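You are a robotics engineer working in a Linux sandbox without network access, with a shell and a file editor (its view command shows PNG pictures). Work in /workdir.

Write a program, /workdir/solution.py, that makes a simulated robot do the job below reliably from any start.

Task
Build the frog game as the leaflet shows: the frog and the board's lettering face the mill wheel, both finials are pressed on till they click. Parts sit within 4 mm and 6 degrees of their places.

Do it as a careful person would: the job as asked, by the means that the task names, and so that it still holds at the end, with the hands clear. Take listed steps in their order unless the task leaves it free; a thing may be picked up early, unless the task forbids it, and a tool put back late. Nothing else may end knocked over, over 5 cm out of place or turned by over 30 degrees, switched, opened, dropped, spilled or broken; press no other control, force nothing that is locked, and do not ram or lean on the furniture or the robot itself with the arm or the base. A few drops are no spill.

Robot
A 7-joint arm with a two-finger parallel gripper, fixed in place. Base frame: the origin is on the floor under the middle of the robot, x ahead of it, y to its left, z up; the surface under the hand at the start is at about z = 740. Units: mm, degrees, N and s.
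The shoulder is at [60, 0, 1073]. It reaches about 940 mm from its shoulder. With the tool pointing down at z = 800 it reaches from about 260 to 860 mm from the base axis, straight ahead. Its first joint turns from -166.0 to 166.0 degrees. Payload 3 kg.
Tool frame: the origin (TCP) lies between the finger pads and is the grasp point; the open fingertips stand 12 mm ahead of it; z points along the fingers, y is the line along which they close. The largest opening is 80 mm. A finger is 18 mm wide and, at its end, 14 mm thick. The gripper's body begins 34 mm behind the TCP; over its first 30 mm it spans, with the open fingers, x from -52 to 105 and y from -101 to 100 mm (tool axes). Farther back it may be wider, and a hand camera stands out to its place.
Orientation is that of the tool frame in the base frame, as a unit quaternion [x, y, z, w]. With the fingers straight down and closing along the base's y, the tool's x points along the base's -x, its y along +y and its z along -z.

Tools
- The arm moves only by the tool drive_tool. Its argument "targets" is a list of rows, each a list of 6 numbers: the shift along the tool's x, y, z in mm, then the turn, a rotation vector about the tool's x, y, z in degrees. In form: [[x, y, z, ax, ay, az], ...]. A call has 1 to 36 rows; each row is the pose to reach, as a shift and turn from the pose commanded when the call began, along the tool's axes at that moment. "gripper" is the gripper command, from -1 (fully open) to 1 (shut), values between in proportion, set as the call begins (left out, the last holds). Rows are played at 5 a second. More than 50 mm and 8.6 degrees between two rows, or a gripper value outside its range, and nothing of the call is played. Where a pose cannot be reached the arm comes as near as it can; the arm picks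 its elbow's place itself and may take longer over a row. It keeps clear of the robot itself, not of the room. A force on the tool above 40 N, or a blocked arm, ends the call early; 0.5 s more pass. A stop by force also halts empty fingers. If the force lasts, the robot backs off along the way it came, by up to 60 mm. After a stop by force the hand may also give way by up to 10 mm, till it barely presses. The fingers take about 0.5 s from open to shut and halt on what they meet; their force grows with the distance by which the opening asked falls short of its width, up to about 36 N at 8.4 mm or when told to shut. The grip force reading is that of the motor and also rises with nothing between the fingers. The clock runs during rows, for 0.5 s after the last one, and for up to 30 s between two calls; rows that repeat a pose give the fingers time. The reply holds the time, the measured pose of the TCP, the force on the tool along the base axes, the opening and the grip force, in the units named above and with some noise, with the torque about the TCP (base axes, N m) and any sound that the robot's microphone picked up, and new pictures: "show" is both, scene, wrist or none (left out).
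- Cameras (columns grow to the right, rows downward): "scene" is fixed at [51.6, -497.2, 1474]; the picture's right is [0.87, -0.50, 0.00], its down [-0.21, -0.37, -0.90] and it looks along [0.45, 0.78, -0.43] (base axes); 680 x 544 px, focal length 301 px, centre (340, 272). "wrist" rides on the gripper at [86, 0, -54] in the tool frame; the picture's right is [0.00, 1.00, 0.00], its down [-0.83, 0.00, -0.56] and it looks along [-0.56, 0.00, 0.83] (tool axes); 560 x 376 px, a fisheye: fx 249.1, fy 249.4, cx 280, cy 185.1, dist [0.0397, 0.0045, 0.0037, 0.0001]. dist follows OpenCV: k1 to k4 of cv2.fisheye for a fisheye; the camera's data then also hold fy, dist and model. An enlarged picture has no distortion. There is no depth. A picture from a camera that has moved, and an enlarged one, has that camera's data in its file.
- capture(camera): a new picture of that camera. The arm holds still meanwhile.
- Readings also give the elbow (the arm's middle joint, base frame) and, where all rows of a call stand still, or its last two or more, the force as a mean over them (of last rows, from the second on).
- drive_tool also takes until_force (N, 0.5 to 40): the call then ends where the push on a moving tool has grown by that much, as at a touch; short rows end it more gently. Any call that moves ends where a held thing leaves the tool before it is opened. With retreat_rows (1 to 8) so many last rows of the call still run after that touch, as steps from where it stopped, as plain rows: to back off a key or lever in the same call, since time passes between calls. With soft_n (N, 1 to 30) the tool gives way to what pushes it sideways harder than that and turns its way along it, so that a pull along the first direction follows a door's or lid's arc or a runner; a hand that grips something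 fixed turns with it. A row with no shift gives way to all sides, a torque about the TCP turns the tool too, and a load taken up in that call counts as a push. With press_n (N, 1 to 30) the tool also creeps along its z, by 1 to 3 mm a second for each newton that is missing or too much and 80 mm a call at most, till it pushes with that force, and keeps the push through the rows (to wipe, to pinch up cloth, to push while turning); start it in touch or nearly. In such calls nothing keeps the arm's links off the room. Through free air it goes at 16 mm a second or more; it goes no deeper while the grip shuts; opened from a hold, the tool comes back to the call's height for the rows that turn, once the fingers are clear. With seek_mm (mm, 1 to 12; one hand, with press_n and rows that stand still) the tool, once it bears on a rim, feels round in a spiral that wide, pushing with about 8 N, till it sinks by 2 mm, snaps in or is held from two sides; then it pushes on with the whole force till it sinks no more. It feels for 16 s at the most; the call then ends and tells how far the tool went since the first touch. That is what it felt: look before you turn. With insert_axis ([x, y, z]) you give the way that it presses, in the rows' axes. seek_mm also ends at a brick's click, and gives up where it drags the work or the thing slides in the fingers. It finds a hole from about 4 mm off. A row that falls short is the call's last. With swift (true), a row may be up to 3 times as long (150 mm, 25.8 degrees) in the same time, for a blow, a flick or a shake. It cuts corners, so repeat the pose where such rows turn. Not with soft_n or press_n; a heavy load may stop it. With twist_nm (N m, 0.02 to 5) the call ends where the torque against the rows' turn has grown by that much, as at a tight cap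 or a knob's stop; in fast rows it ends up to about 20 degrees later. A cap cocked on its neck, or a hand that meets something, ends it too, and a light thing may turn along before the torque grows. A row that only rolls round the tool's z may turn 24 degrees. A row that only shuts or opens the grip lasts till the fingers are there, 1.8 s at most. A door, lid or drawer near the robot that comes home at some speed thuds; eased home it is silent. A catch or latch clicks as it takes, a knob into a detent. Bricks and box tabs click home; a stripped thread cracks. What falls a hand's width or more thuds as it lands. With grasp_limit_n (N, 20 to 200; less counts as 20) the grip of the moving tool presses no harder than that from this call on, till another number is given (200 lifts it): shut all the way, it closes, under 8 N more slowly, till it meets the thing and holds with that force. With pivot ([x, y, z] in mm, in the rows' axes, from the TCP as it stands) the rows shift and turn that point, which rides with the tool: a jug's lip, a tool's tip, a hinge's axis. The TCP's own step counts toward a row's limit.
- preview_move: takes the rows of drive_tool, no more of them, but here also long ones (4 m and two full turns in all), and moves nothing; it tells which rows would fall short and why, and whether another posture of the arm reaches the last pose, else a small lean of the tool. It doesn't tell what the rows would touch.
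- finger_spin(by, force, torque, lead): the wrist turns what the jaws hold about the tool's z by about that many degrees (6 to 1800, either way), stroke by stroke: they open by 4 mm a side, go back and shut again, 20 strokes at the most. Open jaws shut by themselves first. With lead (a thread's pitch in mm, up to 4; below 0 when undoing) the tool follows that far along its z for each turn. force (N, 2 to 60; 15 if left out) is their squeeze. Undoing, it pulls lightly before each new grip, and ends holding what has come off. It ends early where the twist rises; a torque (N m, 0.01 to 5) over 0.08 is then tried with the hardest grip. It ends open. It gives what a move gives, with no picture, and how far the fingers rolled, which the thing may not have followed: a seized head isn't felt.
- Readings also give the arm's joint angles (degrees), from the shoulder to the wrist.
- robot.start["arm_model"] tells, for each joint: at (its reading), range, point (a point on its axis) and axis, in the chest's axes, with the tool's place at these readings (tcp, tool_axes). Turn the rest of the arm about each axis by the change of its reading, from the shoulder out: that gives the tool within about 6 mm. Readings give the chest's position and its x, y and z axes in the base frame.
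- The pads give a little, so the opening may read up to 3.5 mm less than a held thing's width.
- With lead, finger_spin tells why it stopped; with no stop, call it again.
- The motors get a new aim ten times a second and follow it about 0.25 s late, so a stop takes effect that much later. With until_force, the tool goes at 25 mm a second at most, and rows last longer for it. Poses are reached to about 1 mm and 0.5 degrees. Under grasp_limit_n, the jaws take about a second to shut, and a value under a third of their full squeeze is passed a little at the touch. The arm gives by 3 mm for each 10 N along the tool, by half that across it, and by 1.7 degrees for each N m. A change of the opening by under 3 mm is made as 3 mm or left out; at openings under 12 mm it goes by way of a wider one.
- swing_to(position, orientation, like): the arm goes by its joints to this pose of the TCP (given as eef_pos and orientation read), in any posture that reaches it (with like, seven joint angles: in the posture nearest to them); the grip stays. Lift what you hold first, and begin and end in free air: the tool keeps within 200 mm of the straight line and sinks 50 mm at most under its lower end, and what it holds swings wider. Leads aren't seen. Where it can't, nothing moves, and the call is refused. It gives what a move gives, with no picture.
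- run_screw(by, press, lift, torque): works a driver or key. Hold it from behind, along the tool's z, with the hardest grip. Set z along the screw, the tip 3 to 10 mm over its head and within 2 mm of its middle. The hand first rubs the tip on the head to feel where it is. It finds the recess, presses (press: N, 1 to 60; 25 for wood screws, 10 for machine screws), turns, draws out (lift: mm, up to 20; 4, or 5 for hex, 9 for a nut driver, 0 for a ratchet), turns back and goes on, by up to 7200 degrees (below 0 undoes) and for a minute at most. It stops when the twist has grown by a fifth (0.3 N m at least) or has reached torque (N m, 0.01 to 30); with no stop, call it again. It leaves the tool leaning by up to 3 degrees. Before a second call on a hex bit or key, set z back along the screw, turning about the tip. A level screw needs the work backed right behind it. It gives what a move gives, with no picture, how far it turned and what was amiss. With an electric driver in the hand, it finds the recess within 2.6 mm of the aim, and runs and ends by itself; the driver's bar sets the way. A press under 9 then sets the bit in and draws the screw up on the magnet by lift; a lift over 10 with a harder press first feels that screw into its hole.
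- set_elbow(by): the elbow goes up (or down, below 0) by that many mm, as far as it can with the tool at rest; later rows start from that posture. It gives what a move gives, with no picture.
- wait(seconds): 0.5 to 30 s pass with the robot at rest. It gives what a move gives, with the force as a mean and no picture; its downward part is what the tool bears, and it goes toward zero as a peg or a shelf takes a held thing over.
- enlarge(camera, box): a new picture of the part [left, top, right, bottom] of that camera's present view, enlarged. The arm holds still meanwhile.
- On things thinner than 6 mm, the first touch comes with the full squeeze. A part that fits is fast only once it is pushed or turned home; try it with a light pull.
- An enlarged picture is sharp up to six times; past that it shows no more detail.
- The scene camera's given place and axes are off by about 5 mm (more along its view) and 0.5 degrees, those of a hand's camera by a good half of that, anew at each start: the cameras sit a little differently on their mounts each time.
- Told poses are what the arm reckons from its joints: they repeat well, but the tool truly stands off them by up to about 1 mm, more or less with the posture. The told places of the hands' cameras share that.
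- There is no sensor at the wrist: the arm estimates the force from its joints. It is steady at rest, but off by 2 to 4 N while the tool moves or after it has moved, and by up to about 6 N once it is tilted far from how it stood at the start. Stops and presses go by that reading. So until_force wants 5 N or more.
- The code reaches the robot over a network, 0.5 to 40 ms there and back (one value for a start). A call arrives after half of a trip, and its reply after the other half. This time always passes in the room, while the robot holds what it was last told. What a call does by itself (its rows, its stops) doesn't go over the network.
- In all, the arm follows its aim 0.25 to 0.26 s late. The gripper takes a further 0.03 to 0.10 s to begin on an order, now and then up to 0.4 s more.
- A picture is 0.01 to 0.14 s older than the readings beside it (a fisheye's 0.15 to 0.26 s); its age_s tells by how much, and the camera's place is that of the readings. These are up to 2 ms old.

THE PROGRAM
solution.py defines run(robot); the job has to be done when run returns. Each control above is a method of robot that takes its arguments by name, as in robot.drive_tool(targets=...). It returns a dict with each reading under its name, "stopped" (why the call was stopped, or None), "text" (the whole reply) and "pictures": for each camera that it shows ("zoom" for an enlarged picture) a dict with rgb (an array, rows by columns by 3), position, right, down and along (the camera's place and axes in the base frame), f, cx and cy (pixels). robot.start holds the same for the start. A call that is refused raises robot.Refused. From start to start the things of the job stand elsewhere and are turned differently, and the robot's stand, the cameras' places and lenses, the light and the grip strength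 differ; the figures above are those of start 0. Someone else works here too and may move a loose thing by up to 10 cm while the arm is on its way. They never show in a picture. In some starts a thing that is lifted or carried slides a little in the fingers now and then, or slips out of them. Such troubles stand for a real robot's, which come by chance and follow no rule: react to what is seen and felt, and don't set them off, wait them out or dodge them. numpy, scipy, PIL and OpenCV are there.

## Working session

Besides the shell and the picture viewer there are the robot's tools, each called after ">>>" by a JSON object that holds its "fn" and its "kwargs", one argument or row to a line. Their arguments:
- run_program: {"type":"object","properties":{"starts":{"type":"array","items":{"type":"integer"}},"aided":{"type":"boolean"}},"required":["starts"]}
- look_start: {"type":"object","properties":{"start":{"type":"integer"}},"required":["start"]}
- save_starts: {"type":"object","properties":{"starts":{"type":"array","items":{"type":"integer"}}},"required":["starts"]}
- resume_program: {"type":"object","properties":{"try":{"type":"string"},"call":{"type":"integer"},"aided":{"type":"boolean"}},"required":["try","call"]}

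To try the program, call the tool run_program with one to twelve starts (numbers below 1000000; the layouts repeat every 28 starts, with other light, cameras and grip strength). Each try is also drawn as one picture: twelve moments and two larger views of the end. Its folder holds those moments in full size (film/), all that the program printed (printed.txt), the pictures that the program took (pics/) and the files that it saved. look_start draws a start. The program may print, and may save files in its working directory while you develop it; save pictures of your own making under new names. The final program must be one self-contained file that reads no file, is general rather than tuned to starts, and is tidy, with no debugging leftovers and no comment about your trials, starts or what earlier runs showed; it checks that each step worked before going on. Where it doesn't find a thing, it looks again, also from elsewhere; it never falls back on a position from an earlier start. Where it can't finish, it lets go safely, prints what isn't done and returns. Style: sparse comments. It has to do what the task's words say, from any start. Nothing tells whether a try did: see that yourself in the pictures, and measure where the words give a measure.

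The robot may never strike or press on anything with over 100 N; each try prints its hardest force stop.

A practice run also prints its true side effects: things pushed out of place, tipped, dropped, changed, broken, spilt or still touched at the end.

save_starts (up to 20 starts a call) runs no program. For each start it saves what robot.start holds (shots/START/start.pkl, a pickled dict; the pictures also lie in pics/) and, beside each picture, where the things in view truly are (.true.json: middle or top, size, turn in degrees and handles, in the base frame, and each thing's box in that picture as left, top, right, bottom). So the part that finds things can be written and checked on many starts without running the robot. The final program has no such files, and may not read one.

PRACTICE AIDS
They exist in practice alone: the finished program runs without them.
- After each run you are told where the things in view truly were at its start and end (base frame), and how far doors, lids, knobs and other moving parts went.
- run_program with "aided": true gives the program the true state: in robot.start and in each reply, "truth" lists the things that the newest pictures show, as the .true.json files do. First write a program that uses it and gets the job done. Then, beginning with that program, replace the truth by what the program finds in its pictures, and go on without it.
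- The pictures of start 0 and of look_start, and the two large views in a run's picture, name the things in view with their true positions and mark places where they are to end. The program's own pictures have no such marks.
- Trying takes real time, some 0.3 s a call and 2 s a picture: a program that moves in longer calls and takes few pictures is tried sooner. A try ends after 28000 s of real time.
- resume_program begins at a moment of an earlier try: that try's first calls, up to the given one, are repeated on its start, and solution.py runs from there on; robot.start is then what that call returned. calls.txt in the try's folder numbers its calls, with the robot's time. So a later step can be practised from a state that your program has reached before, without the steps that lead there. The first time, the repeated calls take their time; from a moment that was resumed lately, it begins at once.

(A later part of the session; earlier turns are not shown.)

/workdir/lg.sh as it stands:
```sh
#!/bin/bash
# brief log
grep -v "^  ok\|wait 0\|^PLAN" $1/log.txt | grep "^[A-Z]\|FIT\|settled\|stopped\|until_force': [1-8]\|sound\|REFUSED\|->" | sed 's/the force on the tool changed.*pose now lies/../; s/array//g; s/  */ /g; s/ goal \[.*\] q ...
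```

```bash
cd /workdir && cat src/c_vision.py src/d_kinematics.py src/e_arm.py
```

```text
# ---------------------------------------------------------------- seeing

# Bounds on log(red / green) and on log(green / blue).
COLOURS = {
    "green": (-1.6, -0.05, -0.1, 0.7),
    "lime": (-1.0, -0.04, 0.5, 3.0),
    "red": (0.58, 3.0, -0.4, 0.7),
    "yellow": (-0.05, 0.5, 0.85, 4.0),
    "brass": (-0.05, 0.8, 0.85, 4.0),
    "wood": (0.18, 0.65, 0.35, 1.2),
    "brown": (0.18, 0.9, 0.1, 1.1),
    "grey": (-0.12, 0.22, -0.3, 0.6),
    "steel": (-0.12, 0.22, -0.3, 0.5),
    "paper": (-0.08, 0.18, -0.08, 0.32),
}
LEVEL = (8, 8, 0.5, 0.1, 0.1, 10)


def likeness(rgb, colour):
    logs = np.log(rgb + np.float32(4))
    a, b = logs[..., 0] - logs[..., 1], logs[..., 1] - logs[..., 2]
    a0, a1, b0, b1 = COLOURS[colour]
    inside = np.minimum(np.minimum(a - a0, a1 - a), 0.6 * np.minimum(b - b0, b1 - b))
    return np.clip(0.5 + inside / 0.16, 0, 1)


def bounding(inner, outer, colours):
    """How far rows of samples inside an edge have their colour, and how far it ends at the edge."""
    own, ends = np.zeros((2, *inner.shape[:2]), np.float32)
    for colour in set(colours):
        rows = colours == colour
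        own[rows] = likeness(inner[rows], colour)
        if colour == "brown":
            ends[rows] = 1.2 * inner[rows, :, 1] < outer[rows, :, 1]
        else:
            ends[rows] = 1 - likeness(outer[rows], colour)
    return own, own * (0.35 + 0.65 * ends)


def camera_pose(picture):
    axes = np.array([picture["right"], picture["down"], picture["along"]]).T
    return frame(picture["position"], Rotation.from_matrix(axes).as_matrix())


def to_pixels(lens, points):
    """Projects points given in the camera's frame."""
    xy, z = points[..., :2], points[..., 2:]
    if lens.get("model") == "fisheye":
        theta = np.minimum(np.arctan2(norm(xy, axis=-1, keepdims=True), z), 1.6)
        flat = unit(xy) * theta * np.polyval([*lens["dist"][::-1], 1], theta ** 2)
    else:
        flat = xy / np.maximum(z, 1.0)
    return flat * [lens["f"], lens.get("fy", lens["f"])] + [lens["cx"] - 0.5, lens["cy"] - 0.5]


def sample(image, pixels):
    grid = pixels.astype(np.float32)
    return cv2.remap(image, grid[..., 0], grid[..., 1], cv2.INTER_LINEAR, borderMode=cv2.BORDER_REPLICATE)


class Camera:
    """Holds what is learnt about the error of a camera's mount."""

    def __init__(self):
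        self.error = np.eye(4)


class View:
    def __init__(self, picture, camera, screens=()):
        self.lens, self.camera, self.screens = picture, camera, list(screens)
        self.told = camera_pose(picture)
        self.size = np.array(picture["rgb"].shape[1::-1])
        self.rgb = cv2.GaussianBlur(picture["rgb"].astype(np.float32), (0, 0), 0.7)

    @property
    def pose(self):
        return self.told @ self.camera.error

    def project(self, points):
        return to_pixels(self.lens, apply(inv(self.pose), points))

    def shows(self, points, screens=(), border=4):
        pixels = self.project(points)
        seen = np.all((pixels > border) & (pixels < self.size - 1 - border), axis=1)
        for model, T in [*self.screens, *screens]:
            seen[seen] = ~model.hides(apply(inv(T), self.pose[:3, 3]), apply(inv(T), points[seen]))
        return seen


def visible_edges(model, T, view, screens=()):
    """Indices of the edge samples in sight, and which of them bound a colour."""
    eye = apply(inv(T), view.pose[:3, 3])
    sight = unit(eye - model.points)
    left, right = np.sum(model.left * sight, axis=1), np.sum(model.right * sight, axis=1)
    front = np.minimum(left, right) > 0.12
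    outline = (left * right < 0) | (front & model.flat)
    index = np.flatnonzero((outline | front & model.sharp) & (abs(np.sum(model.tangents * sight, axis=1)) < 0.95))
    probes = model.points[index] + 0.15 * model.outward[index] + 0.6 * sight[index]
    index = index[view.shows(apply(T, probes), [(model, T), *screens])]
    return index, outline[index]


def edge_frames(model, T, view, index):
    """Pixels, tangents, outward normals and pixels per mm of edge samples."""
    points = model.points[index]
    pixels, ahead, outside = (view.project(apply(T, points + 0.1 * step))
                              for step in (0, model.tangents[index], model.outward[index]))
    tangents = unit(ahead - pixels)
    normals = tangents[:, ::-1] * [1, -1]
    normals *= np.where(np.sum(normals * (outside - pixels), axis=1) < 0, -1, 1)[:, None]
    return pixels, tangents, normals, view.lens["f"] / apply(inv(view.pose) @ T, points)[:, 2]


@dataclass
class Matches:
    view: View
    points: np.ndarray
    normals: np.ndarray
    pixels: np.ndarray
    weights: np.ndarray
    outline: np.ndarray
    coloured: np.ndarray
    scale: np.ndarray

    def misfit(self, camera_from_thing):
        pixels = to_pixels(self.view.lens, apply(camera_from_thing, self.points))
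        return np.sum((pixels - self.pixels) * self.normals, axis=1) / self.scale


def match_edges(model, T, view, screens, reach):
    """Looks for the picture's edge within reach of each visible edge sample."""
    index, outline = visible_edges(model, T, view, screens)
    if len(index) < 5:
        return None
    pixels, tangents, normals, scale = edge_frames(model, T, view, index)
    span = np.maximum(reach * scale, 1.5)[:, None]
    n = int(min(np.median(span), 60)) + 5
    steps = np.arange(-n, n + 1.0)
    line = pixels[:, None] + steps[:, None] * normals[:, None]
    strip = sum(sample(view.rgb, line + k * tangents[:, None]) for k in (-1.5, 0, 1.5)) / 3
    slope = norm(np.gradient(strip, axis=1), axis=2)
    inner, bounded = bounding(np.roll(strip, 3, axis=1), np.roll(strip, -3, axis=1), model.colours[index])
    contrast = slope / (slope + 2 + 0.03 * strip.mean(2))
    peaks = (slope >= np.roll(slope, 1, axis=1)) & (slope > np.roll(slope, -1, axis=1)) & (contrast > 0.25)
    merit = contrast * np.where(outline[:, None], 0.15 + 0.85 * bounded, 0.1 + 0.2 * inner)
    score = merit * peaks * np.exp(-(steps / span) ** 2) * (abs(steps) < np.minimum(n - 2, 1.5 * span))
    rows, best = np.arange(len(index)), score.argmax(1).clip(1, 2 * n - 1)
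    before, at, after = (slope[rows, best + k] for k in (-1, 0, 1))
    offset = steps[best] + np.clip(0.5 * (after - before) / np.maximum(2 * at - before - after, 1e-6), -0.5, 0.5)
    weights = merit[rows, best] * (score[rows, best] > 0)
    return Matches(view, model.points[index], normals, pixels + offset[:, None] * normals, weights, outline,
                   inner[rows, best], scale)


def solve(misfit, x, sigma, weights, width, rounds=3):
    """Robust Gauss-Newton steps with a Gaussian prior about zero."""
    for _ in range(rounds):
        r = misfit(x)
        J = np.array([misfit(x + d) - r for d in 1e-3 * np.eye(len(x))]).T / 1e-3
        w = weights / (1 + (r / width) ** 2) ** 2 / (2 * width) ** 2
        H = J.T @ (J * w[:, None]) + np.diag(sigma ** -2.0)
        x = x - np.linalg.solve(H, J.T @ (w * r) + x / sigma ** 2)
    return x


@dataclass
class Fit:
    pose: np.ndarray
    quality: float = 0.0
    count: int = 0


def fit(model, guess, views, sigma, screens=(), pivot=None, reaches=(5, 3, 1.5, 0.8, 0.6)):
    """Moves the model onto the edges in the views. Sigma is the prior, in the pivot's frame."""
    pivot = shift(*apply(guess, model.middle)) if pivot is None else pivot
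    local, x = inv(pivot) @ guess, np.zeros(6)
    for reach in reaches:
        found = [m for v in views if (m := match_edges(model, pivot @ twist(x) @ local, v, screens, reach))]
        if not found:
            return Fit(guess)
        cameras = [inv(m.view.pose) @ pivot for m in found]

        def misfit(x):
            return np.concatenate([m.misfit(C @ twist(x) @ local) for m, C in zip(found, cameras)])

        weights, outline, coloured, scale = (np.concatenate([getattr(m, name) for m in found])
                                             for name in ("weights", "outline", "coloured", "scale"))
        x = solve(misfit, x, np.array(sigma, float), weights, np.maximum(0.5 * reach, 0.7 / scale))
    good = (abs(misfit(x)) < np.maximum(0.6, 1.2 / scale)) & (weights > 0) & (coloured > 0.3)
    return Fit(pivot @ twist(x) @ local, good[outline].sum() / (outline.sum() + 3), int(outline.sum()))


def calibrate(camera, model, T, views, screens=()):
    """Finds the error of the camera's mount from views of one thing from several sides."""
    sigma = np.r_[3, 3, 3, 0.4, 0.4, 0.4, 20, 20, 0.7, 0.05, 0.05, 5, [0.15, 0.15, 0.15, 0.02, 0.02, 0.02] * len(views)]
    x = np.r_[untwist(camera.error), np.zeros(len(sigma) - 6)]
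    found = []
    for view in views:
        own = fit(model, T, [view], (8, 8, 8, 1, 1, 2), screens, reaches=(8, 5, 3, 1.5, 0.8))
        found.append(match_edges(model, own.pose, view, screens, 0.8))

    def misfit(x):
        return np.concatenate([m.misfit(inv(m.view.told @ twist(x[:6]) @ twist(wobble)) @ T @ twist(x[6:12]))
                               for m, wobble in zip(found, x[12:].reshape(-1, 6))])

    for width in (8, 2, 0.6, 0.3):
        weights = np.concatenate([m.weights for m in found]) * (width / 0.3) ** 2
        x = solve(misfit, x, sigma, weights, width, 2)
    camera.error = twist(x[:6])
    return T @ twist(x[6:12]), abs(x[12:] / sigma[12:]).max()


def grid(radius, step):
    ticks = np.arange(-(radius // step), radius // step + 1) * step
    return np.array([(x, y, 0.0) for x in ticks for y in ticks if np.hypot(x, y) <= radius])


def rank(model, poses, offsets, views, screens, step):
    """Slides each pose over the offsets to where its outline best bounds its colours; best first."""
    ranked = []
    for T in poses:
        total, count = np.zeros(len(offsets)), 12
        for view in views:
            index, outline = visible_edges(model, T, view, screens)
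            index = index[outline][::1 + outline.sum() // 130]
            if len(index) < 5:
                continue
            _, _, normals, scale = edge_frames(model, T, view, index)
            pixels = view.project(apply(T, model.points[index])[:, None] + offsets)
            across = (normals * np.maximum(1.5, 0.6 * step * scale)[:, None])[:, None]
            inner, outer = sample(view.rgb, pixels - across), sample(view.rgb, pixels + across)
            change = norm(inner - outer, axis=2)
            merit = change / (change + 8 + 0.15 * inner.mean(2)) * (0.1 + bounding(inner, outer, model.colours[index])[1])
            total, count = total + merit.sum(0), count + len(index)
        ranked.append((total.max() / count, shift(*offsets[total.argmax()]) @ T))
    return sorted(ranked, key=lambda item: -item[0])


def blobs(view, colour, height, size, centre, radius, count, screens=()):
    """Places on a level plane where the view shows a patch of the colour about that wide."""
    step = max(3.0, size / 16)
    ticks = np.arange(-radius, radius, step)
    points = np.dstack([*np.meshgrid(centre[0] + ticks, centre[1] + ticks), np.full((len(ticks),) * 2, height)])
    pixels = view.project(points)
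    own = likeness(sample(view.rgb, pixels), colour) * np.all((pixels > 0) & (pixels < view.size), axis=2)
    own[own > 0] *= view.shows(points[own > 0], screens)
    n = int(size / step)
    response = cv2.blur(own, (n, n)) - cv2.blur(own, (3 * n, 3 * n))
    places = []
    while len(places) < count and response.max() > 0.06:
        places.append(points.reshape(-1, 3)[response.argmax()])
        response[norm(points - places[-1], axis=2) < size] = 0
    return places


def search(model, rests, radius, views, screens):
    """The best fit of the model within the radius of one of the poses, turned any way about the vertical."""
    step = np.clip(model.radius / 18, 2.5, 10)
    yaws = np.linspace(0, 360, 4 * int(np.clip(0.7 * model.radius / step, 4, 12)), endpoint=False)
    middles = [apply(T, model.middle) for T in rests]
    poses = [shift(*p) @ rz(a) @ shift(*-p) @ T for T, p in zip(rests, middles) for a in yaws]
    ranked = rank(model, poses, grid(radius, step), views, screens, step)
    fits = [fit(model, T, views, LEVEL, screens, reaches=(2 * step, 1.5 * step, step, 2, 1, 0.6)) for _, T in ranked[:6]]
    return max(fits, key=lambda f: f.quality, default=Fit(None))


# ---------------------------------------------------------------- the arm


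class Trouble(Exception):
    """A step did not go as planned."""


class Kinematics:
    def __init__(self, start):
        model = start["arm_model"]
        chest = frame(start["chest position"], np.array(start["chest axes"]).T)
        self.at = np.array(model["at"])
        self.limits = np.array(model["range"]).T
        self.points = apply(chest, model["point"])
        self.axes = unit(np.array(model["axis"]) @ chest[:3, :3].T)
        self.tool = chest @ frame(model["tcp"], Rotation.from_matrix(np.array(model["tool_axes"]).T).as_matrix())
        self.shoulder = self.points[0]

    def forward(self, q):
        """Tool poses, joint points and joint axes for rows of joint angles."""
        T = np.tile(np.eye(4), (len(q), 1, 1))
        points, axes = [], []
        for point, axis, turn in zip(self.points, self.axes, np.radians(q - self.at).T):
            points.append(T[:, :3, :3] @ point + T[:, :3, 3])
            axes.append(T[:, :3, :3] @ axis)
            K, turn = np.cross(np.eye(3), axis), turn[:, None, None]
            step = np.tile(np.eye(4), (len(q), 1, 1))
            step[:, :3, :3] += np.sin(turn) * K + (1 - np.cos(turn)) * (K @ K)
            step[:, :3, 3] = point - step[:, :3, :3] @ point
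            T = T @ step
        return T @ self.tool, np.stack(points, 1), np.stack(axes, 1)

    def inverse(self, goals, seeds=None):
        """Joint angles with the elbow up, and a cost that is infinite where a goal is out of reach."""
        goals = np.array(goals)
        low, high = self.limits[0] + 7, self.limits[1] - 7
        low[3], high[3] = 36, self.limits[1, 3] - 3
        if seeds is None:
            R = goals[:, :3, :3] @ DOWN[:3, :3]
            azimuth = heading([R[:, 0, 0] + R[:, 1, 1], R[:, 1, 0] - R[:, 0, 1]])
            q = np.tile([0.0, 25, 0, 110, 0, 45, 0], (len(goals), 1))
            q[:, 0] = heading((goals[:, :3, 3] - 200 * goals[:, :3, 2] - self.shoulder).T)
            centre = self.limits[:, 6].mean()
            q[:, 6] = (q[:, 0] - azimuth - centre + 180) % 360 - 180 + centre
        else:
            q = np.broadcast_to(seeds, (len(goals), 7)).astype(float)
        freedom = np.array([1, 1, 0.05, 1, 1, 1, 1])
        for _ in range(30):
            q = np.clip(q, low, high)
            T, points, axes = self.forward(q)
            turn = Rotation.from_matrix(goals[:, :3, :3] @ T[:, :3, :3].transpose(0, 2, 1)).as_rotvec()
            error = np.c_[(goals[:, :3, 3] - T[:, :3, 3]) / 300, turn]
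            missed = norm(error, axis=1)
            if missed.max() < 1e-3:
                break
            Jt = np.concatenate([np.cross(axes, T[:, None, :3, 3] - points) / 300, axes], axis=2)
            free = Jt * freedom[:, None]
            pull = np.linalg.solve(Jt.transpose(0, 2, 1) @ free + 1e-3 * np.eye(6), error[..., None])
            step = np.degrees(free @ pull)[..., 0]
            q = q + step / np.maximum(1, abs(step).max(1, keepdims=True) / 25)
        q = np.clip(q, low, high)
        cramped = np.maximum(0, 1 - np.minimum(q - low, high - q) / 20)
        return q, np.where(missed < 2e-3, np.sum(cramped ** 2, axis=1), np.inf)


class Arm:
    def __init__(self, robot):
        self.robot, self.kinematics, self.camera = robot, Kinematics(robot.start), Camera()
        self.note(robot.start)
        self.lens = robot.capture(camera="wrist")["pictures"]["wrist"]
        self.mount = inv(self.pose) @ camera_pose(self.lens)

    def note(self, reply):
        self.pose = frame(reply["eef_pos"], Rotation.from_quat(reply["orientation"]).as_matrix())
        self.joints, self.gap = np.array(reply["joint angles"]), reply["finger_gap"]
        self.force, self.text, self.stopped = np.array(reply["wrist_force"]), reply["text"], reply["stopped"]
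        self.still, self.picture = False, None
        return not self.stopped

    def follow(self, poses, **options):
        """Plays the poses as rows, measured from where the tool is. True unless it was stopped."""
        origin = self.pose
        for k in range(0, len(poses), 36):
            rows = [untwist(inv(origin) @ T).tolist() for T in poses[k:k + 36]]
            if not self.note(self.robot.drive_tool(targets=rows, **options)):
                return False
            origin = poses[k + len(rows) - 1]
        return True

    def drive(self, goal, step=30, **options):
        return self.follow(line(self.pose, goal, step), **options)

    def rise(self, height, step=30):
        return self.drive(raised(self.pose, height), step)

    def settle(self, goal, heights):
        """Comes down over the goal in steps, each of which makes up for the error of the last."""
        return all(self.drive(raised(goal, height), 5, until_force=9) for height in heights)

    def swing(self, joints):
        start = self.joints
        for parts in (int(abs(joints - start)[0] / 60) + 1, 4):
            try:
                for q in np.linspace(self.joints, joints, parts + 1)[1:]:
                    T = self.kinematics.forward(q[None])[0][0]
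                    quaternion = Rotation.from_matrix(T[:3, :3]).as_quat()
                    if not self.note(self.robot.swing_to(position=T[:3, 3].tolist(), orientation=quaternion.tolist(),
                                                         like=q.tolist())):
                        return False
                return True
            except self.robot.Refused:
                continue
        raise Trouble("the arm can't swing there")

    def set_gap(self, gap):
        self.follow([self.pose] * 2, gripper=float(np.clip(1 - gap / 40, -1, 1)))

    def rest(self):
        if not self.still:
            self.note(self.robot.wait(seconds=0.5))
            self.still = True

    def as_view(self, picture):
        return View(picture, self.camera, [(gripper_model(round(self.gap)), self.pose)])

    def view(self):
        self.rest()
        self.picture = self.picture or self.robot.capture(camera="wrist")["pictures"]["wrist"]
        return self.as_view(self.picture)

    def zoom(self, centre, radius):
        """An enlarged view of a ball in the room, or the whole view if that is no better."""
        self.rest()
        p = apply(inv(self.pose @ self.mount @ self.camera.error), centre)
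        half = min(radius * norm(p) / max(p[2], 1), 0.9 * p[2])
        pixels = to_pixels(self.lens, p + half * np.array([EX, -EX, EY, -EY]))
        low, high = np.maximum(pixels.min(0), 0), np.minimum(pixels.max(0), self.lens["rgb"].shape[1::-1])
        if angle(p, EZ) > 65 or min(high - low) < 20:
            return self.view()
        return self.as_view(self.robot.enlarge(camera="wrist", box=[int(v) for v in (*low, *high)])["pictures"]["zoom"])
```

```bash
cd /workdir && cat src/f_scene.py src/g_build.py dev/trace.py
```

```text
# ---------------------------------------------------------------- the scene

SEEN = 0.5


class Thing:
    """Its pose is kept relative to what carries it, and is None while it has to be looked for."""

    def __init__(self, kind, seat=None, carrier=None, local=None):
        self.kind, self.model, self.name, self.seat = kind, kind.model, kind.name, seat
        self.carrier, self.local, self.hint = carrier, local, None

    @property
    def pose(self):
        base = SAME if self.carrier is None else self.carrier.pose
        return None if base is None or self.local is None else base @ self.local

    @property
    def middle(self):
        return apply(self.pose, self.model.middle)

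    def put(self, pose, carrier=None):
        self.carrier, self.local = carrier, pose if carrier is None else inv(carrier.pose) @ pose

    def lose(self):
        if self.pose is not None:
            self.hint = self.middle
        self.carrier = self.local = None


class Scene:
    def __init__(self, arm):
        self.arm = arm
        self.table, self.rack, self.holder, self.leaflet = self.fixtures = [Thing(k) for k in (TABLE, RACK, HOLDER, LEAFLET)]
        self.parts = [
            Thing(FROG, shift(0, 39.2, DECK)),
            Thing(WHEEL, shift(0, -54, DECK + 22)),
            *(Thing(HOOP, shift(s * 80, -54, DECK - 20), self.holder, shift(s * 45, -30, 6)) for s in SIDES),
            *(Thing(POST, shift(s * 132.1, 92.1, DECK - 19), self.holder, shift(s * 30 - 25, 25, 6)) for s in SIDES),
            Thing(BACK, shift(0, 92.1, DECK), self.rack, shift(-52, 0, 8) @ rz(90)),
            *(Thing(SIDE, shift(s * 132.2, 0, DECK), self.rack, shift(26 - s * 26, 0, 8)) for s in SIDES),
            *(Thing(FINIAL, shift(s * 132.1, 92.1, DECK + 95)) for s in SIDES),
        ]
        self.slots = [(p.kind, p.carrier, p.local) for p in self.parts if p.carrier]
        self.ground = []

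    def known(self, *without):
        return [t for t in self.fixtures + self.parts if t.pose is not None and t not in without]

    def held(self):
        return next((p for p in self.parts if p.carrier is self.arm), None)

    def screens(self, *without):
        return [(t.model, t.pose) for t in self.known(*without)]

    def outline(self, thing):
        """The model to look for, with what a stand still holds, and the things that may hide it."""
        load = [p for p in self.parts if p.carrier is thing and thing is not self.table]
        model = joined([(thing.model, SAME), *((p.model, p.local) for p in load)]) if load else thing.model
        return model, self.screens(thing, *load)

    def floor(self, point):
        """The height of what a thing would lie on there."""
        for stand, height in ((self.table, DECK), (self.holder, HOLDER.model.high[2]), (self.rack, 8)):
            if stand.pose is not None and all(abs(apply(inv(stand.pose), point)[:2]) < stand.model.high[:2]):
                return stand.pose[2, 3] + height
        return BENCH_Z if self.table.pose is None else self.table.pose[2, 3]

    def spot(self, thing, centre, radius):
        """Looks for the thing about the centre, from where the hand is."""
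        wide, (model, screens) = self.arm.view(), self.outline(thing)
        colour, width, height, spread = thing.kind.patch
        places = blobs(wide, colour, BENCH_Z + height, width, centre, radius, 4, screens)
        for place, reach in [(p, spread) for p in places] + [(centre, 120)] * (thing in self.fixtures):
            view = wide if thing in self.fixtures else self.arm.zoom(place, model.radius + reach + 10)
            rests = [shift(*place[:2], BENCH_Z) @ resting(model, turn) for turn in thing.kind.lies]
            found = search(model, rests, reach, [view], screens)
            if found.quality > SEEN and found.count > 30 and all(distance(model, found.pose, *s, 0) > -5 for s in screens):
                thing.put(found.pose)
                self.ground += list(apply(found.pose, thing.model.hull)[:, :2])
                return True
        return False

    def refresh(self):
        """Follows up things in view that are no longer where they were. True if there were any."""
        moved = False
        for thing in self.known(self.leaflet):
            if thing.carrier is None:
                model, screens = self.outline(thing)
                before, found = thing.pose, fit(model, thing.pose, [self.arm.view()], LEVEL, screens)
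                if found.count > 30 and (found.quality < 0.4 or apart(before, found.pose)[0] > 6):
                    moved |= self.spot(thing, thing.middle, 150 + model.radius) and apart(before, thing.pose)[0] > 4
        return moved

    def measure(self, part):
        """Takes a close look at a part that is about to be gripped."""
        view = self.arm.zoom(part.middle, part.model.radius + 12)
        if part.carrier:
            self.measure_stand(part.carrier, view)
        sigma = (1, 1, 0.1, 0.1, 0.1, 2) if part.carrier else (8, 8, 0.1, 0.1, 0.1, 15)
        found = fit(part.model, part.pose, [view], sigma, self.screens(part))
        if found.quality < 0.35:
            part.lose()
            raise Trouble("it is not where it was")
        part.put(found.pose, part.carrier)

    def measure_held(self, part):
        """Sees how the part sits between the fingers."""
        view = self.arm.zoom(part.middle, part.model.radius + 5)
        sigma = (2, 1, 2, 6, 6, 6) if part.kind in (FROG, WHEEL, FINIAL) else (1, 0.5, 0.5, 0.5, 2, 0.5)
        found = fit(part.model, part.pose, [view], sigma, self.screens(part), self.arm.pose)
        part.put(found.pose, self.arm)

    def measure_stand(self, stand, view):
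        model, screens = self.outline(stand)
        found = fit(model, stand.pose, [self.arm.view(), view], LEVEL, screens)
        if found.quality < 0.35:
            stand.lose()
            raise Trouble(f"the {stand.name} is not where it was")
        stand.put(found.pose)

    def clearings(self, part):
        """Free places on the bench, within the ground that things were seen to stand on."""
        points = self.table.pose[:3, 3] + grid(600, 20)
        bounds = ConvexHull(self.ground).equations
        inside = -(points[:, :2] @ bounds[:, :2].T + bounds[:, 2]).max(1)
        free = KDTree(np.vstack([apply(T, model.wire)[:, :2] for model, T in self.screens(part)])).query(points[:, :2])[0]
        score = np.minimum(free, 150) - 0.15 * abs(norm(points[:, :2], axis=1) - 560)
        found = []
        for k in np.argsort(-score):
            p = points[k]
            if inside[k] > 0.2 * part.model.radius and free[k] > 45 and self.floor(p) == p[2]:
                found += [p] * all(norm(p - other) > 70 for other in found)
        return found[:3]

    def room(self, hand, T, things, limit):
        """Distances from the hand at that pose to the bench and to each of the things."""
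        return np.array([bottom(hand, T) - BENCH_Z, *(distance(hand, T, *thing, limit) for thing in things)]).clip(None, limit)


# ---------------------------------------------------------------- the job

HOVER = 55.0


@dataclass
class Place:
    stand: Thing  # None on the bench
    local: np.ndarray
    depth: float
    cost: float = 0.0

    @property
    def pose(self):
        return self.stand.pose @ self.local if self.stand else self.local


@dataclass
class Move:
    grip: Grip
    place: Place
    cost: float


class Builder:
    def __init__(self, robot):
        self.arm = Arm(robot)
        self.scene = Scene(self.arm)
        self.kinematics = self.arm.kinematics

    def must(self, went_well):
        part = self.scene.held()
        if part and self.arm.gap < 3:
            part.lose()
            raise Trouble("it slipped out of the fingers")
        if not went_well:
            raise Trouble(f"the arm was stopped: {self.arm.stopped}")

    def aloft(self, T, extra=0.0):
        """The pose over T at which the hand and its load pass over everything on the bench."""
        scene, part = self.scene, self.scene.held()
        skyline = max([BENCH_Z + 135] + [top(t.model, t.pose) for t in scene.known(part, scene.leaflet)])
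        lowest = min(bottom(hand_model(80), T), bottom(part.model, T @ part.local) if part else np.inf)
        return raised(T, max(0.0, skyline + 25 + extra - lowest))

    def travel(self, goal):
        """Goes up, and over everything to above the goal."""
        arm, part, leaflet = self.arm, self.scene.held(), self.scene.leaflet
        load = [(hand_model(80), SAME)] + ([(part.model, part.local)] if part else [])
        seeds = np.array([arm.joints, self.kinematics.inverse([goal])[0][0]])
        for extra, inward in ((0, 0), (25, 0), (25, 30), (60, 30), (110, 60), (160, 120)):
            ends = [self.aloft(T, extra) for T in (arm.pose, goal)]
            ends = [shift(*-inward * unit(T[:3, 3] * [1, 1, 0])) @ T for T in ends]
            joints, cost = self.kinematics.inverse(ends, seeds)
            path = self.kinematics.forward(np.linspace(*joints, 16))[0]
            gaps = [min(distance(m, T @ local, leaflet.model, leaflet.pose, 25) for m, local in load)
                    for T in path] if leaflet.pose is not None else [25]
            sag = max(self.aloft(T)[2, 3] - T[2, 3] for T in path)
            if np.isfinite(cost[1]) and sag < 10 and min(gaps) >= min(gaps[0], gaps[-1]) - 2:
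                break
        else:
            raise Trouble("there is no free way there")
        if ends[0][2, 3] > arm.pose[2, 3] + 3:
            self.must(arm.follow(line(arm.pose, self.aloft(arm.pose), 30) + line(self.aloft(arm.pose), ends[0], 30)))
        self.must(arm.swing(joints[1]))
        if extra:
            self.must(arm.drive(self.aloft(goal)))

    def vantages(self, target, choices, height=1150.0):
        """Reachable tool poses that look at the target, for pairs of a turn and a tilt of the hand."""
        poses = []
        for turn, tilt in choices:
            R = rz(heading(target - self.kinematics.shoulder) + turn) @ ry(tilt) @ DOWN
            ray = apply(R @ ry(-24), EZ)
            poses.append(shift(*(target + ray * (height - target[2]) / ray[2])) @ R @ shift(*-self.arm.mount[:3, 3]))
        return [T for T, cost in zip(poses, self.kinematics.inverse(poses)[1]) if np.isfinite(cost)]

    def find(self, thing):
        """Looks for a thing from here, then from elsewhere."""
        scene, arm = self.scene, self.arm
        ahead = apply(rz(heading(arm.pose[:3, 3])), [650, 0, BENCH_Z])
        middle = ahead if scene.table.pose is None else scene.table.pose[:3, 3]
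        if thing is scene.leaflet:
            thing.hint = middle + 300 * unit(middle * [1, 1, 0])
        centre, radius = (middle, 560) if thing.hint is None else (thing.hint, 250 + thing.model.radius)
        if scene.spot(thing, centre, radius):
            return
        sweep = [apply(rz(heading(middle) + a), [r, 0, BENCH_Z]) for a, r in ((0, 680), (-28, 680), (25, 700), (-50, 560))]
        for target in sweep if thing.hint is None else [thing.hint, *sweep]:
            for T in self.vantages(target, ((0, 10), (180, 25), (90, 10), (-90, 10), (0, -10)))[:2]:
                self.travel(T)
                if scene.spot(thing, target, 400):
                    return
        raise Trouble(f"the {thing.name} is nowhere to be seen")

    def calibrate(self):
        """Views the table from several sides to learn how the camera sits on the hand."""
        arm, table, views = self.arm, self.scene.table, []
        for choices in (((100, 0), (80, 10), (60, 0)), ((180, 25), (140, 25)), ((-100, 0), (-80, 10), (-60, 0)),
                        ((0, -12),), ((0, 18), (0, 8), (0, 0))):
            for T in self.vantages(table.middle, choices, 1130)[:1]:
                self.travel(T)
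                views.append(arm.zoom(table.middle, 190))
        pose, strain = calibrate(arm.camera, TABLE.model, table.pose, views)
        if strain > 6:
            arm.camera.error = SAME
            table.lose()
            raise Trouble("the views of the game table don't agree")
        table.put(pose)

    def survey(self):
        scene = self.scene
        self.find(scene.table)
        self.calibrate()
        for thing in scene.fixtures + scene.parts:
            if thing.pose is None:
                self.find(thing)

    def effort(self, poses, lift):
        """The cost of reaching each pose and the one that far above it."""
        if not poses:
            return [], np.zeros(0)
        joints, cost = self.kinematics.inverse(poses)
        return joints, cost + self.kinematics.inverse(list(map(raised, poses, np.broadcast_to(lift, len(poses)))), joints)[1]

    def crowding(self, T, joints, gap, things, least=1.0):
        """The cost of how near the hand and wrist come to things on the way down to the pose."""
        hand = hand_model(round(gap))
        room = np.min([self.scene.room(hand, raised(T, h), things, 12) for h in (0, 15, 40, 90, 160)], axis=0)
        _, (points,), (axes,) = self.kinematics.forward(joints[None])
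        wrist = np.array([points[5] + k * 60 * axes[5] - back * axes[4] for k in (-1, 0, 1) for back in (0, 90)])
        if room.min() < least or any(model.clearance(apply(inv(P), wrist), 70) < 64 + least for model, P in things):
            return np.inf
        return 2 * np.sum((1 - room / 12) ** 2)

    def holds(self, part, pose):
        """The grips that can take the part at that pose, cheap ones first, with the fingertips off the floor."""
        things, found = self.scene.screens(part) + [(part.model, pose)], []
        for grip in part.kind.grips:
            T = pose @ grip.pose
            if T[2, 2] < -0.55 and abs(T[2, 1]) < (0.5 if part.kind is HOOP else 0.3):
                short = max(0.0, bottom(part.model, pose) + 2 - bottom(gripper_model(round(grip.opening)), T))
                if short < 8:
                    found.append(replace(grip, pose=inv(pose) @ raised(T, short)))
        joints, costs = self.effort([g.at(pose) for g in found], 110)
        costs += [g.cost for g in found]
        for k in np.argsort(costs)[:np.isfinite(costs).sum()]:
            cost = costs[k] + self.crowding(found[k].at(pose), joints[k], found[k].opening, things)
            if np.isfinite(cost):
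                yield replace(found[k], cost=cost)

    def plan(self, part, places, pose=None):
        """A cheap move to one of the places, for the part lying at the pose or else as it is held."""
        held, others = pose is None, self.scene.screens(part)
        options = iter([Grip(inv(part.local), self.arm.gap)]) if held else self.holds(part, pose)
        places = [replace(p, local=p.local @ turn, cost=p.cost + angle(turn[:3, 2], EZ) / 30)
                  for p in places for turn in part.kind.alike]
        best = Move(None, None, np.inf)
        while places and not best.grip and (batch := list(itertools.islice(options, 12))):
            pairs = [(g, p, T) for p in places for g in batch if (T := p.pose @ g.pose)[2, 2] < -0.45 and abs(T[2, 1]) < 0.6]
            joints, costs = self.effort([T for _, _, T in pairs], [p.depth + (10 if held else 25) for _, p, _ in pairs])
            costs += [g.cost + p.cost for g, p, _ in pairs]
            for k in np.argsort(costs)[:300]:
                grip, place, T = pairs[k]
                if costs[k] < best.cost - 0.1:
                    cost = costs[k] + self.crowding(T, joints[k], grip.width + 10, others, -1.5 if held else 1.0)
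                    best = min(best, Move(grip, place, cost), key=lambda move: move.cost)
        return best if best.grip else None

    def seat(self, part):
        return [Place(self.scene.table, part.seat, part.kind.depth)]

    def stopovers(self, part):
        """Places where the part can be put down and taken again in a grip that seats it."""
        scene, kind = self.scene, part.kind
        places = [Place(stand, local, 17) for owner, stand, local in scene.slots if owner is kind]
        places += [Place(None, shift(*p) @ resting(part.model, turn), 0, 3.0)
                   for p in scene.clearings(part) for turn in kind.stands]
        free = [p for p in places
                if all(distance(part.model, p.pose, *other, 15) >= 15 for other in scene.screens(part, p.stand))]
        return [replace(p, cost=p.cost + onward.cost) for p in free if (onward := self.plan(part, self.seat(part), p.pose))]

    def pick(self, part, grip):
        arm, scene = self.arm, self.scene
        self.travel(grip.at(part.pose))
        if scene.refresh():
            raise Trouble("something was moved")
        self.must(arm.drive(raised(grip.at(part.pose), HOVER), 12, gripper=1 - grip.opening / 40))
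        scene.measure(part)
        self.must(arm.settle(grip.at(part.pose), (35, 4, 0)))
        arm.set_gap(0)
        if abs(arm.gap - grip.width) > 3.5:
            arm.set_gap(grip.opening)
            raise Trouble("the fingers did not close on it")
        way = 24 * (part.pose @ grip.lean @ inv(part.pose))[:3, 2]
        part.put(part.pose @ grip.lean, arm)
        self.must(arm.drive(shift(*way) @ arm.pose, 6))
        scene.measure_held(part)

    def lodge(self, part, place):
        arm, scene, depth = self.arm, self.scene, place.depth
        self.travel(place.pose @ inv(part.local))
        if scene.refresh():
            raise Trouble("something was moved")
        self.must(arm.drive(raised(place.pose @ inv(part.local), depth + 16), 12))
        if place.stand:
            scene.measure_stand(place.stand, arm.zoom(apply(place.pose, [0, 0, min(depth, 16)]), 70))
        scene.measure_held(part)
        for offset in sorted(grid(2.0, 1.3), key=norm):
            aim = shift(*offset) @ place.pose @ inv(part.local)
            self.must(arm.settle(aim, depth + np.array([9, 5.5, 2.5])))
            way = [arm.pose]
            for height, step in ((max(depth - 5, 1), 1), (np.clip(depth - 5, 1, 12), 5), (-3, 1.5)):
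                way += line(way[-1], raised(aim, height), step)
            arm.follow(way[1:], until_force=7)
            self.must(True)
            if arm.pose[2, 3] - aim[2, 3] < (8 if part.kind is FINIAL else 2.5):
                break
            self.must(arm.rise(aim[2, 3] + depth + 14 - arm.pose[2, 3], 8))
        else:
            raise Trouble("it doesn't go into its place")
        arm.set_gap(arm.gap + 10)
        part.put(place.pose, place.stand)
        self.must(arm.follow([arm.pose @ shift(z=-8)] + line(arm.pose @ shift(z=-8), raised(arm.pose, HOVER), 15)))

    def press(self, part):
        arm, scene = self.arm, self.scene
        crown = apply(scene.table.pose @ part.seat, [0, 0, part.model.high[2]])
        poses = [shift(*crown) @ rz(heading(crown)) @ ry(-lean) @ rz(a) @ DOWN @ shift(z=-12)
                 for lean in (0, 8, 16) for a in range(0, 360, 30)]
        joints, costs = self.effort(poses, 60)
        costs += [angle(T[:3, 2], -EZ) / 5 + self.crowding(T, q, 0, scene.screens(part)) for T, q in zip(poses, joints)]
        goal = poses[np.argmin(costs)]
        self.travel(goal)
        arm.set_gap(0)
        self.must(arm.settle(goal, (20, 14)))
        arm.drive(raised(goal, -12), 1, until_force=30)
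        self.must(arm.rise(HOVER, 15))

    def inspect(self, part):
        seat = self.scene.table.pose @ part.seat
        view = self.arm.zoom(part.middle, part.model.radius + 12)
        found = fit(part.model, part.pose, [view], (2, 2, 2, 3, 3, 3), self.scene.screens(part))
        return found

    def build(self):
        self.survey()
        scene = self.scene
        for part in scene.parts:
            for attempt in range(8):
                try:
                    for thing in scene.fixtures + [part]:
                        if thing.pose is None:
                            self.find(thing)
                    pose = None if part is scene.held() else part.pose
                    move = self.plan(part, self.seat(part), pose) or self.plan(part, self.stopovers(part), pose)
                    if move is None:
                        print(part.name, "no move")
                        return
                    if pose is not None:
                        self.pick(part, move.grip)
                        continue
                    self.lodge(part, move.place)
                    self.inspect(part)
                    if part.carrier is scene.table:
                        if part.kind is FINIAL:
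                            self.press(part)
                            self.inspect(part)
                        break
                except Trouble as trouble:
                    print(f"{part.name}: {trouble}")
            if self.scene.held():
                return


def run(robot):
    Builder(robot).build()


# ================= practice-only tracing
import pickle as _pk, time as _tm, traceback as _tb, sys as _sys, builtins as _bi, os as _os
np.set_printoptions(precision=2, suppress=True, linewidth=200)
_S = dict(n=0, t=0, k=0, truth=[], b=None, depth=0, f=None, quiet=0)
def _log(*a):
    if _S['f'] is None: _S['f'] = open('log.txt', 'w')
    _bi.print(*a, file=_S['f'], flush=True)
def print(*a):
    _bi.print(f"[{_S['n']}]", *a); _log('PRINT', *a)
class _Robot:
    def __init__(s, r): s.r = r; s.start = r.start; s.Refused = r.Refused
    def __getattr__(s, name):
        def call(**kw):
            try: r = getattr(s.r, name)(**kw)
            except s.r.Refused as e:
                _log('  REFUSED', name, e); raise
            _S['n'] += 1
            if r.get('truth'): _S['truth'] = r['truth']
            if 'eef_pos' in r:
                _S['t'] = r['time']
                o = {k: (round(v, 2) if isinstance(v, float) else v) for k, v in kw.items() if k not in ('targets', 'position', 'orientation', 'like')}
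                snd = [l for l in r['text'].split('\n') if 'sound' in l or 'click' in l or 'thud' in l]
                _log(f"  #{_S['n']} {r['time']:.0f}s {name[:5]}", len(kw.get('targets', [])), o, r['eef_pos'], 'F', r['wrist_force'], 'g', r['finger_gap'], r['stopped'] or '', *snd)
            return r
        return call
def _overlay(view, m, T, screens):
    im = view.lens['rgb'].copy()
    i, o = visible_edges(m, T, view, screens)
    for u, oo in zip(view.project(apply(T, m.points[i])), o):
        cv2.circle(im, (int(u[0] * 16), int(u[1] * 16)), 12, (0, 255, 255) if oo else (0, 0, 255), -1, cv2.LINE_AA, 4)
    return im
def _name(m):
    return next((k.name for k in (TABLE, RACK, HOLDER, LEAFLET, FROG, WHEEL, HOOP, POST, BACK, SIDE, FINIAL) if k.model is m), 'stand')
def _report(tag, model, guess, f, views, screens, pivot=None):
    if f.pose is None: _log(' ', tag, _name(model), 'none'); return
    _S['k'] += 1
    P = shift(*apply(f.pose, model.middle)) if pivot is None else pivot
    c = apply(f.pose, model.middle)
    tr = min([np.array(t['centre']) - c for t in _S['truth'] if t['name'] == _name(model)], key=norm, default='')
    _log(f"  FIT{_S['k']} {tag} {_name(model)} q={f.quality:.2f} n={f.count}", c.round(1), f"yaw {heading(f.pose[:3, 0]):.1f}", 'd', '' if guess is None else untwist(inv(P) @ f.pose @ inv(guess) @ P), 'tr', tr)
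    cv2.imwrite(f"f{_S['k']:03d}.jpg", _overlay(views[-1], model, f.pose, screens)[..., ::-1], [1, 80])
    b = _S['b']
    _pk.dump(dict(tag=tag, name=_name(model), guess=guess, pose=f.pose, T=b.arm.pose, gap=b.arm.gap, error=b.arm.camera.error, call=_S['n'],
                  things=[(t.name, t.pose) for t in b.scene.fixtures + b.scene.parts],
                  views=[dict(v.lens, rgb=cv2.imencode('.jpg', v.lens['rgb'][..., ::-1], [1, 96, cv2.IMWRITE_JPEG_SAMPLING_FACTOR, cv2.IMWRITE_JPEG_SAMPLING_FACTOR_444])[1]) for v in views]), open(f"f{_S['k']:03d}.pkl", 'wb'))
_fit, _search = fit, search
def fit(model, guess, views, sigma, screens=(), pivot=None, **kw):
    f = _fit(model, guess, views, sigma, screens, pivot, **kw)
    tag = _sys._getframe(1).f_code.co_name
    if tag == 'refresh' and (f.quality > .5 or f.count <= 30): _log('  ok', _name(model), f'{f.quality:.2f}', f.count, np.array(apart(guess, f.pose)))
    elif not _S['quiet']: _report(tag, model, guess, f, views, screens, pivot)
    return f
def search(model, rests, radius, views, screens, *a):
    _S['quiet'] += 1; f = _search(model, rests, radius, views, screens, *a); _S['quiet'] -= 1
    _report('search', model, None, f, views, screens)
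    return f
_cal = calibrate
def calibrate(camera, *a, **k):
    r = _cal(camera, *a, **k); _log('CAL', untwist(camera.error), r[0][:3, 3], r[1]); return r
def _wrap(cls, name):
    fn = getattr(cls, name, None)
    if fn is None: return
    def w(self, *a, **k):
        if cls is Builder: _S['b'] = self
        if name == 'plan' and _sys._getframe(1).f_code.co_name == 'stopovers': return fn(self, *a, **k)
        _log(name.upper(), *[x.name for x in a if isinstance(x, Thing)]); t = _tm.process_time()
        r = fn(self, *a, **k)
        if name == 'plan': _log('  ->', None if r is None else (round(float(r.cost), 1), r.grip.pose[:3, 3].round(1), r.grip.pose[:3, 2], r.grip.pose[:3, 0].round(), r.grip.opening, r.place.stand and r.place.stand.name, r.place.pose[:3, 3].round()), f'{_tm.process_time() - t:.1f}s')
        return r
    setattr(cls, name, w)
for _n in 'build find plan pick lodge press inspect survey stopovers'.split(): _wrap(Builder, _n)
_settle = Arm.settle
def _s(self, goal, heights):
    r = _settle(self, goal, heights); _log('  settled', self.pose[:3, 3] - goal[:3, 3], untwist(inv(goal) @ self.pose)[3:], 'goal', goal[:3, 3], 'q', self.joints.round(0)); return r
Arm.settle = _s
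_run = run
def run(robot):
    t = _tm.time()
    try: _run(_Robot(robot))
    except Exception: print(_tb.format_exc()[-900:])
    print(f"end {_S['t']:.0f}s real {_tm.time() - t:.0f}s cpu {_tm.process_time():.0f}s")
```

```bash
cd /workdir && ./lg.sh runs/010_start7 200 | tail -60; ls runs/010_start7 | head -20; ls runs/010_start7/film | head -20
```

```text
 FIT97 measure side board q=0.96 n=192 [136.9 654.4 793.1] yaw -12.1 d [-0.12 -0.35 0.01 -0. 0. 0. ] tr [-0.87 0.56 0.88]
 settled [-0.08 0.19 0.38] [-0.09 0.15 0.23] q [82. 42. 2. 97. -2. 42. 6.]
 FIT98 measure_held side board q=0.98 n=136 [137.1 654.3 817.1] yaw -12.1 d [-0.17 -0.43 -0.21 -0.08 0.58 0.02] tr [-1.15 0.67 0.91]
 -> (0.0, ([-0.5, 15. , 65.1]), ([ 0.01, 0.01, -1. ]), ([-0., -1., -0.]), 0.0, 'game table', ([433., 357., 810.])) 0.0s
LODGE side board
 FIT99 measure_stand game table q=0.87 n=547 [354.4 464. 790.9] yaw -53.8 d [-0.5 0.39 0.06 0.05 0.03 -0.03] tr [-0.43 -0.03 0.07]
 FIT100 measure_held side board q=0.94 n=136 [433.3 357.3 967. ] yaw -53.8 d [-0.37 0.37 -0.11 0.09 -0.15 -0.02] tr [-0.32 -0.26 0.05]
 settled [-0.11 0.07 97.54] [ 0.01 0.13 -0.01] q [ 46. 4. -2. 129. -0. 46. 8.]
 #346 446s drive 34 {'until_force': 7} [444.5, 366.9, 874.3] F [-1.5, -1.1, 2.0] g 8.1 stopped in row 34: .. on the row's line, as far along as the tool got
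INSPECT side board
 FIT101 inspect side board q=0.93 n=192 [432.7 357.5 856.2] yaw -54.0 d [ 0.22 0.25 0.41 -0.31 -0.25 -0.25] tr [ 0.27 0.48 -0.21]
 -> (3.3, ([-3.1, -0. , 22. ]), ([ 0.71, -0. , -0.71]), ([-1., 0., -1.]), 40.5, 'game table', ([351., 625., 905.])) 0.4s
PICK finial
 FIT102 measure finial q=0.84 n=110 [587.3 69. 754. ] yaw 125.3 d [-0.02 -0.05 0.01 0. 0. 0.88] tr [-0.26 -0.02 0.04]
 settled [ 0.12 -0.47 -0.35] [-0.23 0.44 0.08] q [ -5. 44. 2. 105. 36. 67. 27.]
 FIT103 measure_held finial q=0.89 n=102 [587.2 69.4 777.1] yaw -11.3 d [-0.65 0.19 0.65 -0.41 -0.79 -0.63] tr [-0.24 0.59 0.93]
 -> (0.6, ([-3.5, -0.2, 22.3]), ([ 0.69, -0. , -0.72]), ([-1., 0., -1.]), 0.0, 'game table', ([351., 625., 905.])) 0.1s
LODGE finial
 FIT104 measure_stand game table q=0.42 n=9 [354.6 463.1 790.9] yaw -54.3 d [ 0.14 -0.97 -0. -0. 0. -0.47] tr [-0.57 0.94 0.07]
 FIT105 measure_held finial q=0.54 n=101 [349.2 625.2 948.6] yaw 156.4 d [-0.34 -0.09 0.83 -0.03 -0.34 -0.23] tr [ 1.79 -0.22 0.43]
 settled [ 0.21 -0.16 14.06] [ 0.31 -0.36 0.18] q [ 50. 38. 6. 86. 42. 71. -119.]
 #379 485s drive 17 {'until_force': 7} [356.7, 622.6, 938.6] F [-0.9, 3.0, 1.5] g 25.8 stopped in row 8: .. on the row's line, as far along as the tool got
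 settled [ 0.51 -0.16 13.66] [0.2 0.29 0.18] q [ 50. 38. 6. 86. 41. 70. -119.]
 #384 491s drive 16 {'until_force': 7} [354.7, 622.7, 938.4] F [-2.1, 1.1, 0.8] g 25.8 stopped in row 9: .. on the row's line, as far along as the tool got
 settled [-0.19 -0.26 13.36] [ 0.43 0.2 -0.15] q [ 49. 38. 7. 87. 41. 70. -120.]
 #389 496s drive 16 {'until_force': 7} [356.5, 621.3, 938.5] F [0.0, 1.5, 1.7] g 25.8 stopped in row 8: .. on the row's line, as far along as the tool got
 settled [-0.39 0.64 13.46] [0.2 0.53 0.03] q [ 49. 39. 7. 86. 40. 70. -118.]
 #394 502s drive 15 {'until_force': 7} [355.9, 624.0, 938.6] F [0.2, 0.5, 1.7] g 25.8 stopped in row 8: .. on the row's line, as far along as the tool got
 settled [-0.19 0.54 13.56] [-0.17 0.25 0.21] q [ 48. 39. 8. 86. 40. 71. -118.]
 #399 508s drive 16 {'until_force': 7} [358.5, 622.3, 938.3] F [-1.1, 1.5, 0.6] g 25.8 stopped in row 9: .. on the row's line, as far along as the tool got
 settled [-0.09 0.24 13.06] [ 0.16 -0.1 -0.02] q [ 48. 38. 8. 87. 40. 70. -119.]
 #404 513s drive 15 {'until_force': 7} [355.3, 620.9, 938.2] F [0.2, 0.9, 0.3] g 25.8 stopped in row 9: .. on the row's line, as far along as the tool got
 settled [-0.39 0.34 12.76] [-0.21 -0. 0.25] q [ 48. 39. 9. 86. 40. 70. -118.]
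 #409 520s drive 15 {'until_force': 7} [355.2, 623.4, 930.3] F [0.3, 1.3, 1.7] g 25.8 stopped in row 15: .. on the row's line, as far along as the tool got
INSPECT finial
 FIT106 inspect finial q=0.66 n=140 [351.4 624.6 924. ] yaw 155.7 d [-0.81 0.65 1.77 0.63 -0.62 -0.07] tr [-1.35 0.43 -0.05]
PRESS finial
 settled [ 0.46 -0.77 14.2 ] [ 0.06 -0.1 -0.11] q [65. 30. -0. 92. 0. 58. 4.]
 #420 539s drive 27 {'until_force': 30} [352.6, 625.5, 952.5] F [-0.4, -1.0, 21.6] g 0.0 
INSPECT finial
 FIT107 inspect finial q=0.85 n=126 [350.5 624.2 924. ] yaw 155.6 d [-1.62 0.29 1.7 0.33 -0.53 -0.15] tr [ 0.47 0.81 -0.99]
 -> (3.5, ([-3.2, -0. , 22. ]), ([ 0.82, 0. , -0.57]), ([-1., 0., -1.]), 40.5, 'game table', ([506., 409., 905.])) 0.3s
PICK finial
 FIT108 measure finial q=0.87 n=118 [490.3 120.6 753.9] yaw -53.5 d [ 0.05 0.8 0.01 0. 0. -0.87] tr [-0.28 -0.61 0.09]
 settled [-0.14 -0.22 0.68] [ 0.32 0.13 -0.28] q [ 28. 26. -6. 140. -84. 31. -27.]
 FIT109 measure_held finial q=0.85 n=128 [490.9 120.7 779. ] yaw 46.0 d [ 0.76 -0.47 -0.58 0.23 -0.09 0.83] tr [-0.93 0.31 -1.02]
 -> (0.5, ([-2.9, 0.7, 22.2]), ([ 0.82, -0. , -0.58]), ([-1., -0., -1.]), 0.0, 'game table', ([506., 409., 905.])) 0.1s
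LODGE finial
 FIT110 measure_stand game table q=0.54 n=91 [356.6 464.4 790.9] yaw -53.9 d [ 1.99 1.31 -0.05 0.01 0. 0.35] tr [-2.57 -0.36 0.13]
 FIT111 measure_held finial q=0.30 n=125 [506.4 410.3 949. ] yaw 125.7 d [-0.77 -0.21 0.11 0.33 -2.86 0.3 ] tr [-0.41 -0.3 -1.03]
 settled [ 0.31 -0.25 13.84] [-0.06 -0.49 -0.08] q [ 26. 26. 4. 109. 56. 68. -132.]
 #450 574s drive 16 {'until_force': 7} [510.7, 409.0, 929.7] F [-0.9, 1.7, 3.7] g 25.8 stopped in row 15: .. on the row's line, as far along as the tool got
INSPECT finial
 FIT112 inspect finial q=0.69 n=128 [507.3 411.8 923.5] yaw 126.0 d [-1.49 0.18 1.56 -0.59 -0.46 -0.06] tr [-0.32 0.16 0.5 ]
PRESS finial
 settled [ 0.2 -0.26 13.14] [-0.14 -0.29 0.08] q [ 42. 17. 1. 112. -0. 50. 4.]
 #461 593s drive 26 {'until_force': 30} [510.5, 413.3, 952.4] F [-2.8, -2.4, 22.6] g 0.0 
INSPECT finial
 FIT113 inspect finial q=0.87 n=126 [507.3 411.1 923.2] yaw 126.1 d [-1.45 -0.62 1.31 1.07 0.84 0.02] tr [-0.34 0.91 -0.23]
PRINT end 595s real 538s cpu 55s
calls.txt
f001.jpg
f001.pkl
f002.jpg
f002.pkl
f003.jpg
f003.pkl
f004.jpg
f004.pkl
f005.jpg
f005.pkl
f006.jpg
f006.pkl
f007.jpg
f007.pkl
f008.jpg
f008.pkl
f009.jpg
f009.pkl
f010.jpg
00_0s.png
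01_37s.png
02_76s.png
03_106s.png
04_137s.png
05_173s.png
06_205s.png
07_255s.png
08_317s.png
09_394s.png
10_485s.png
11_595s.png
```

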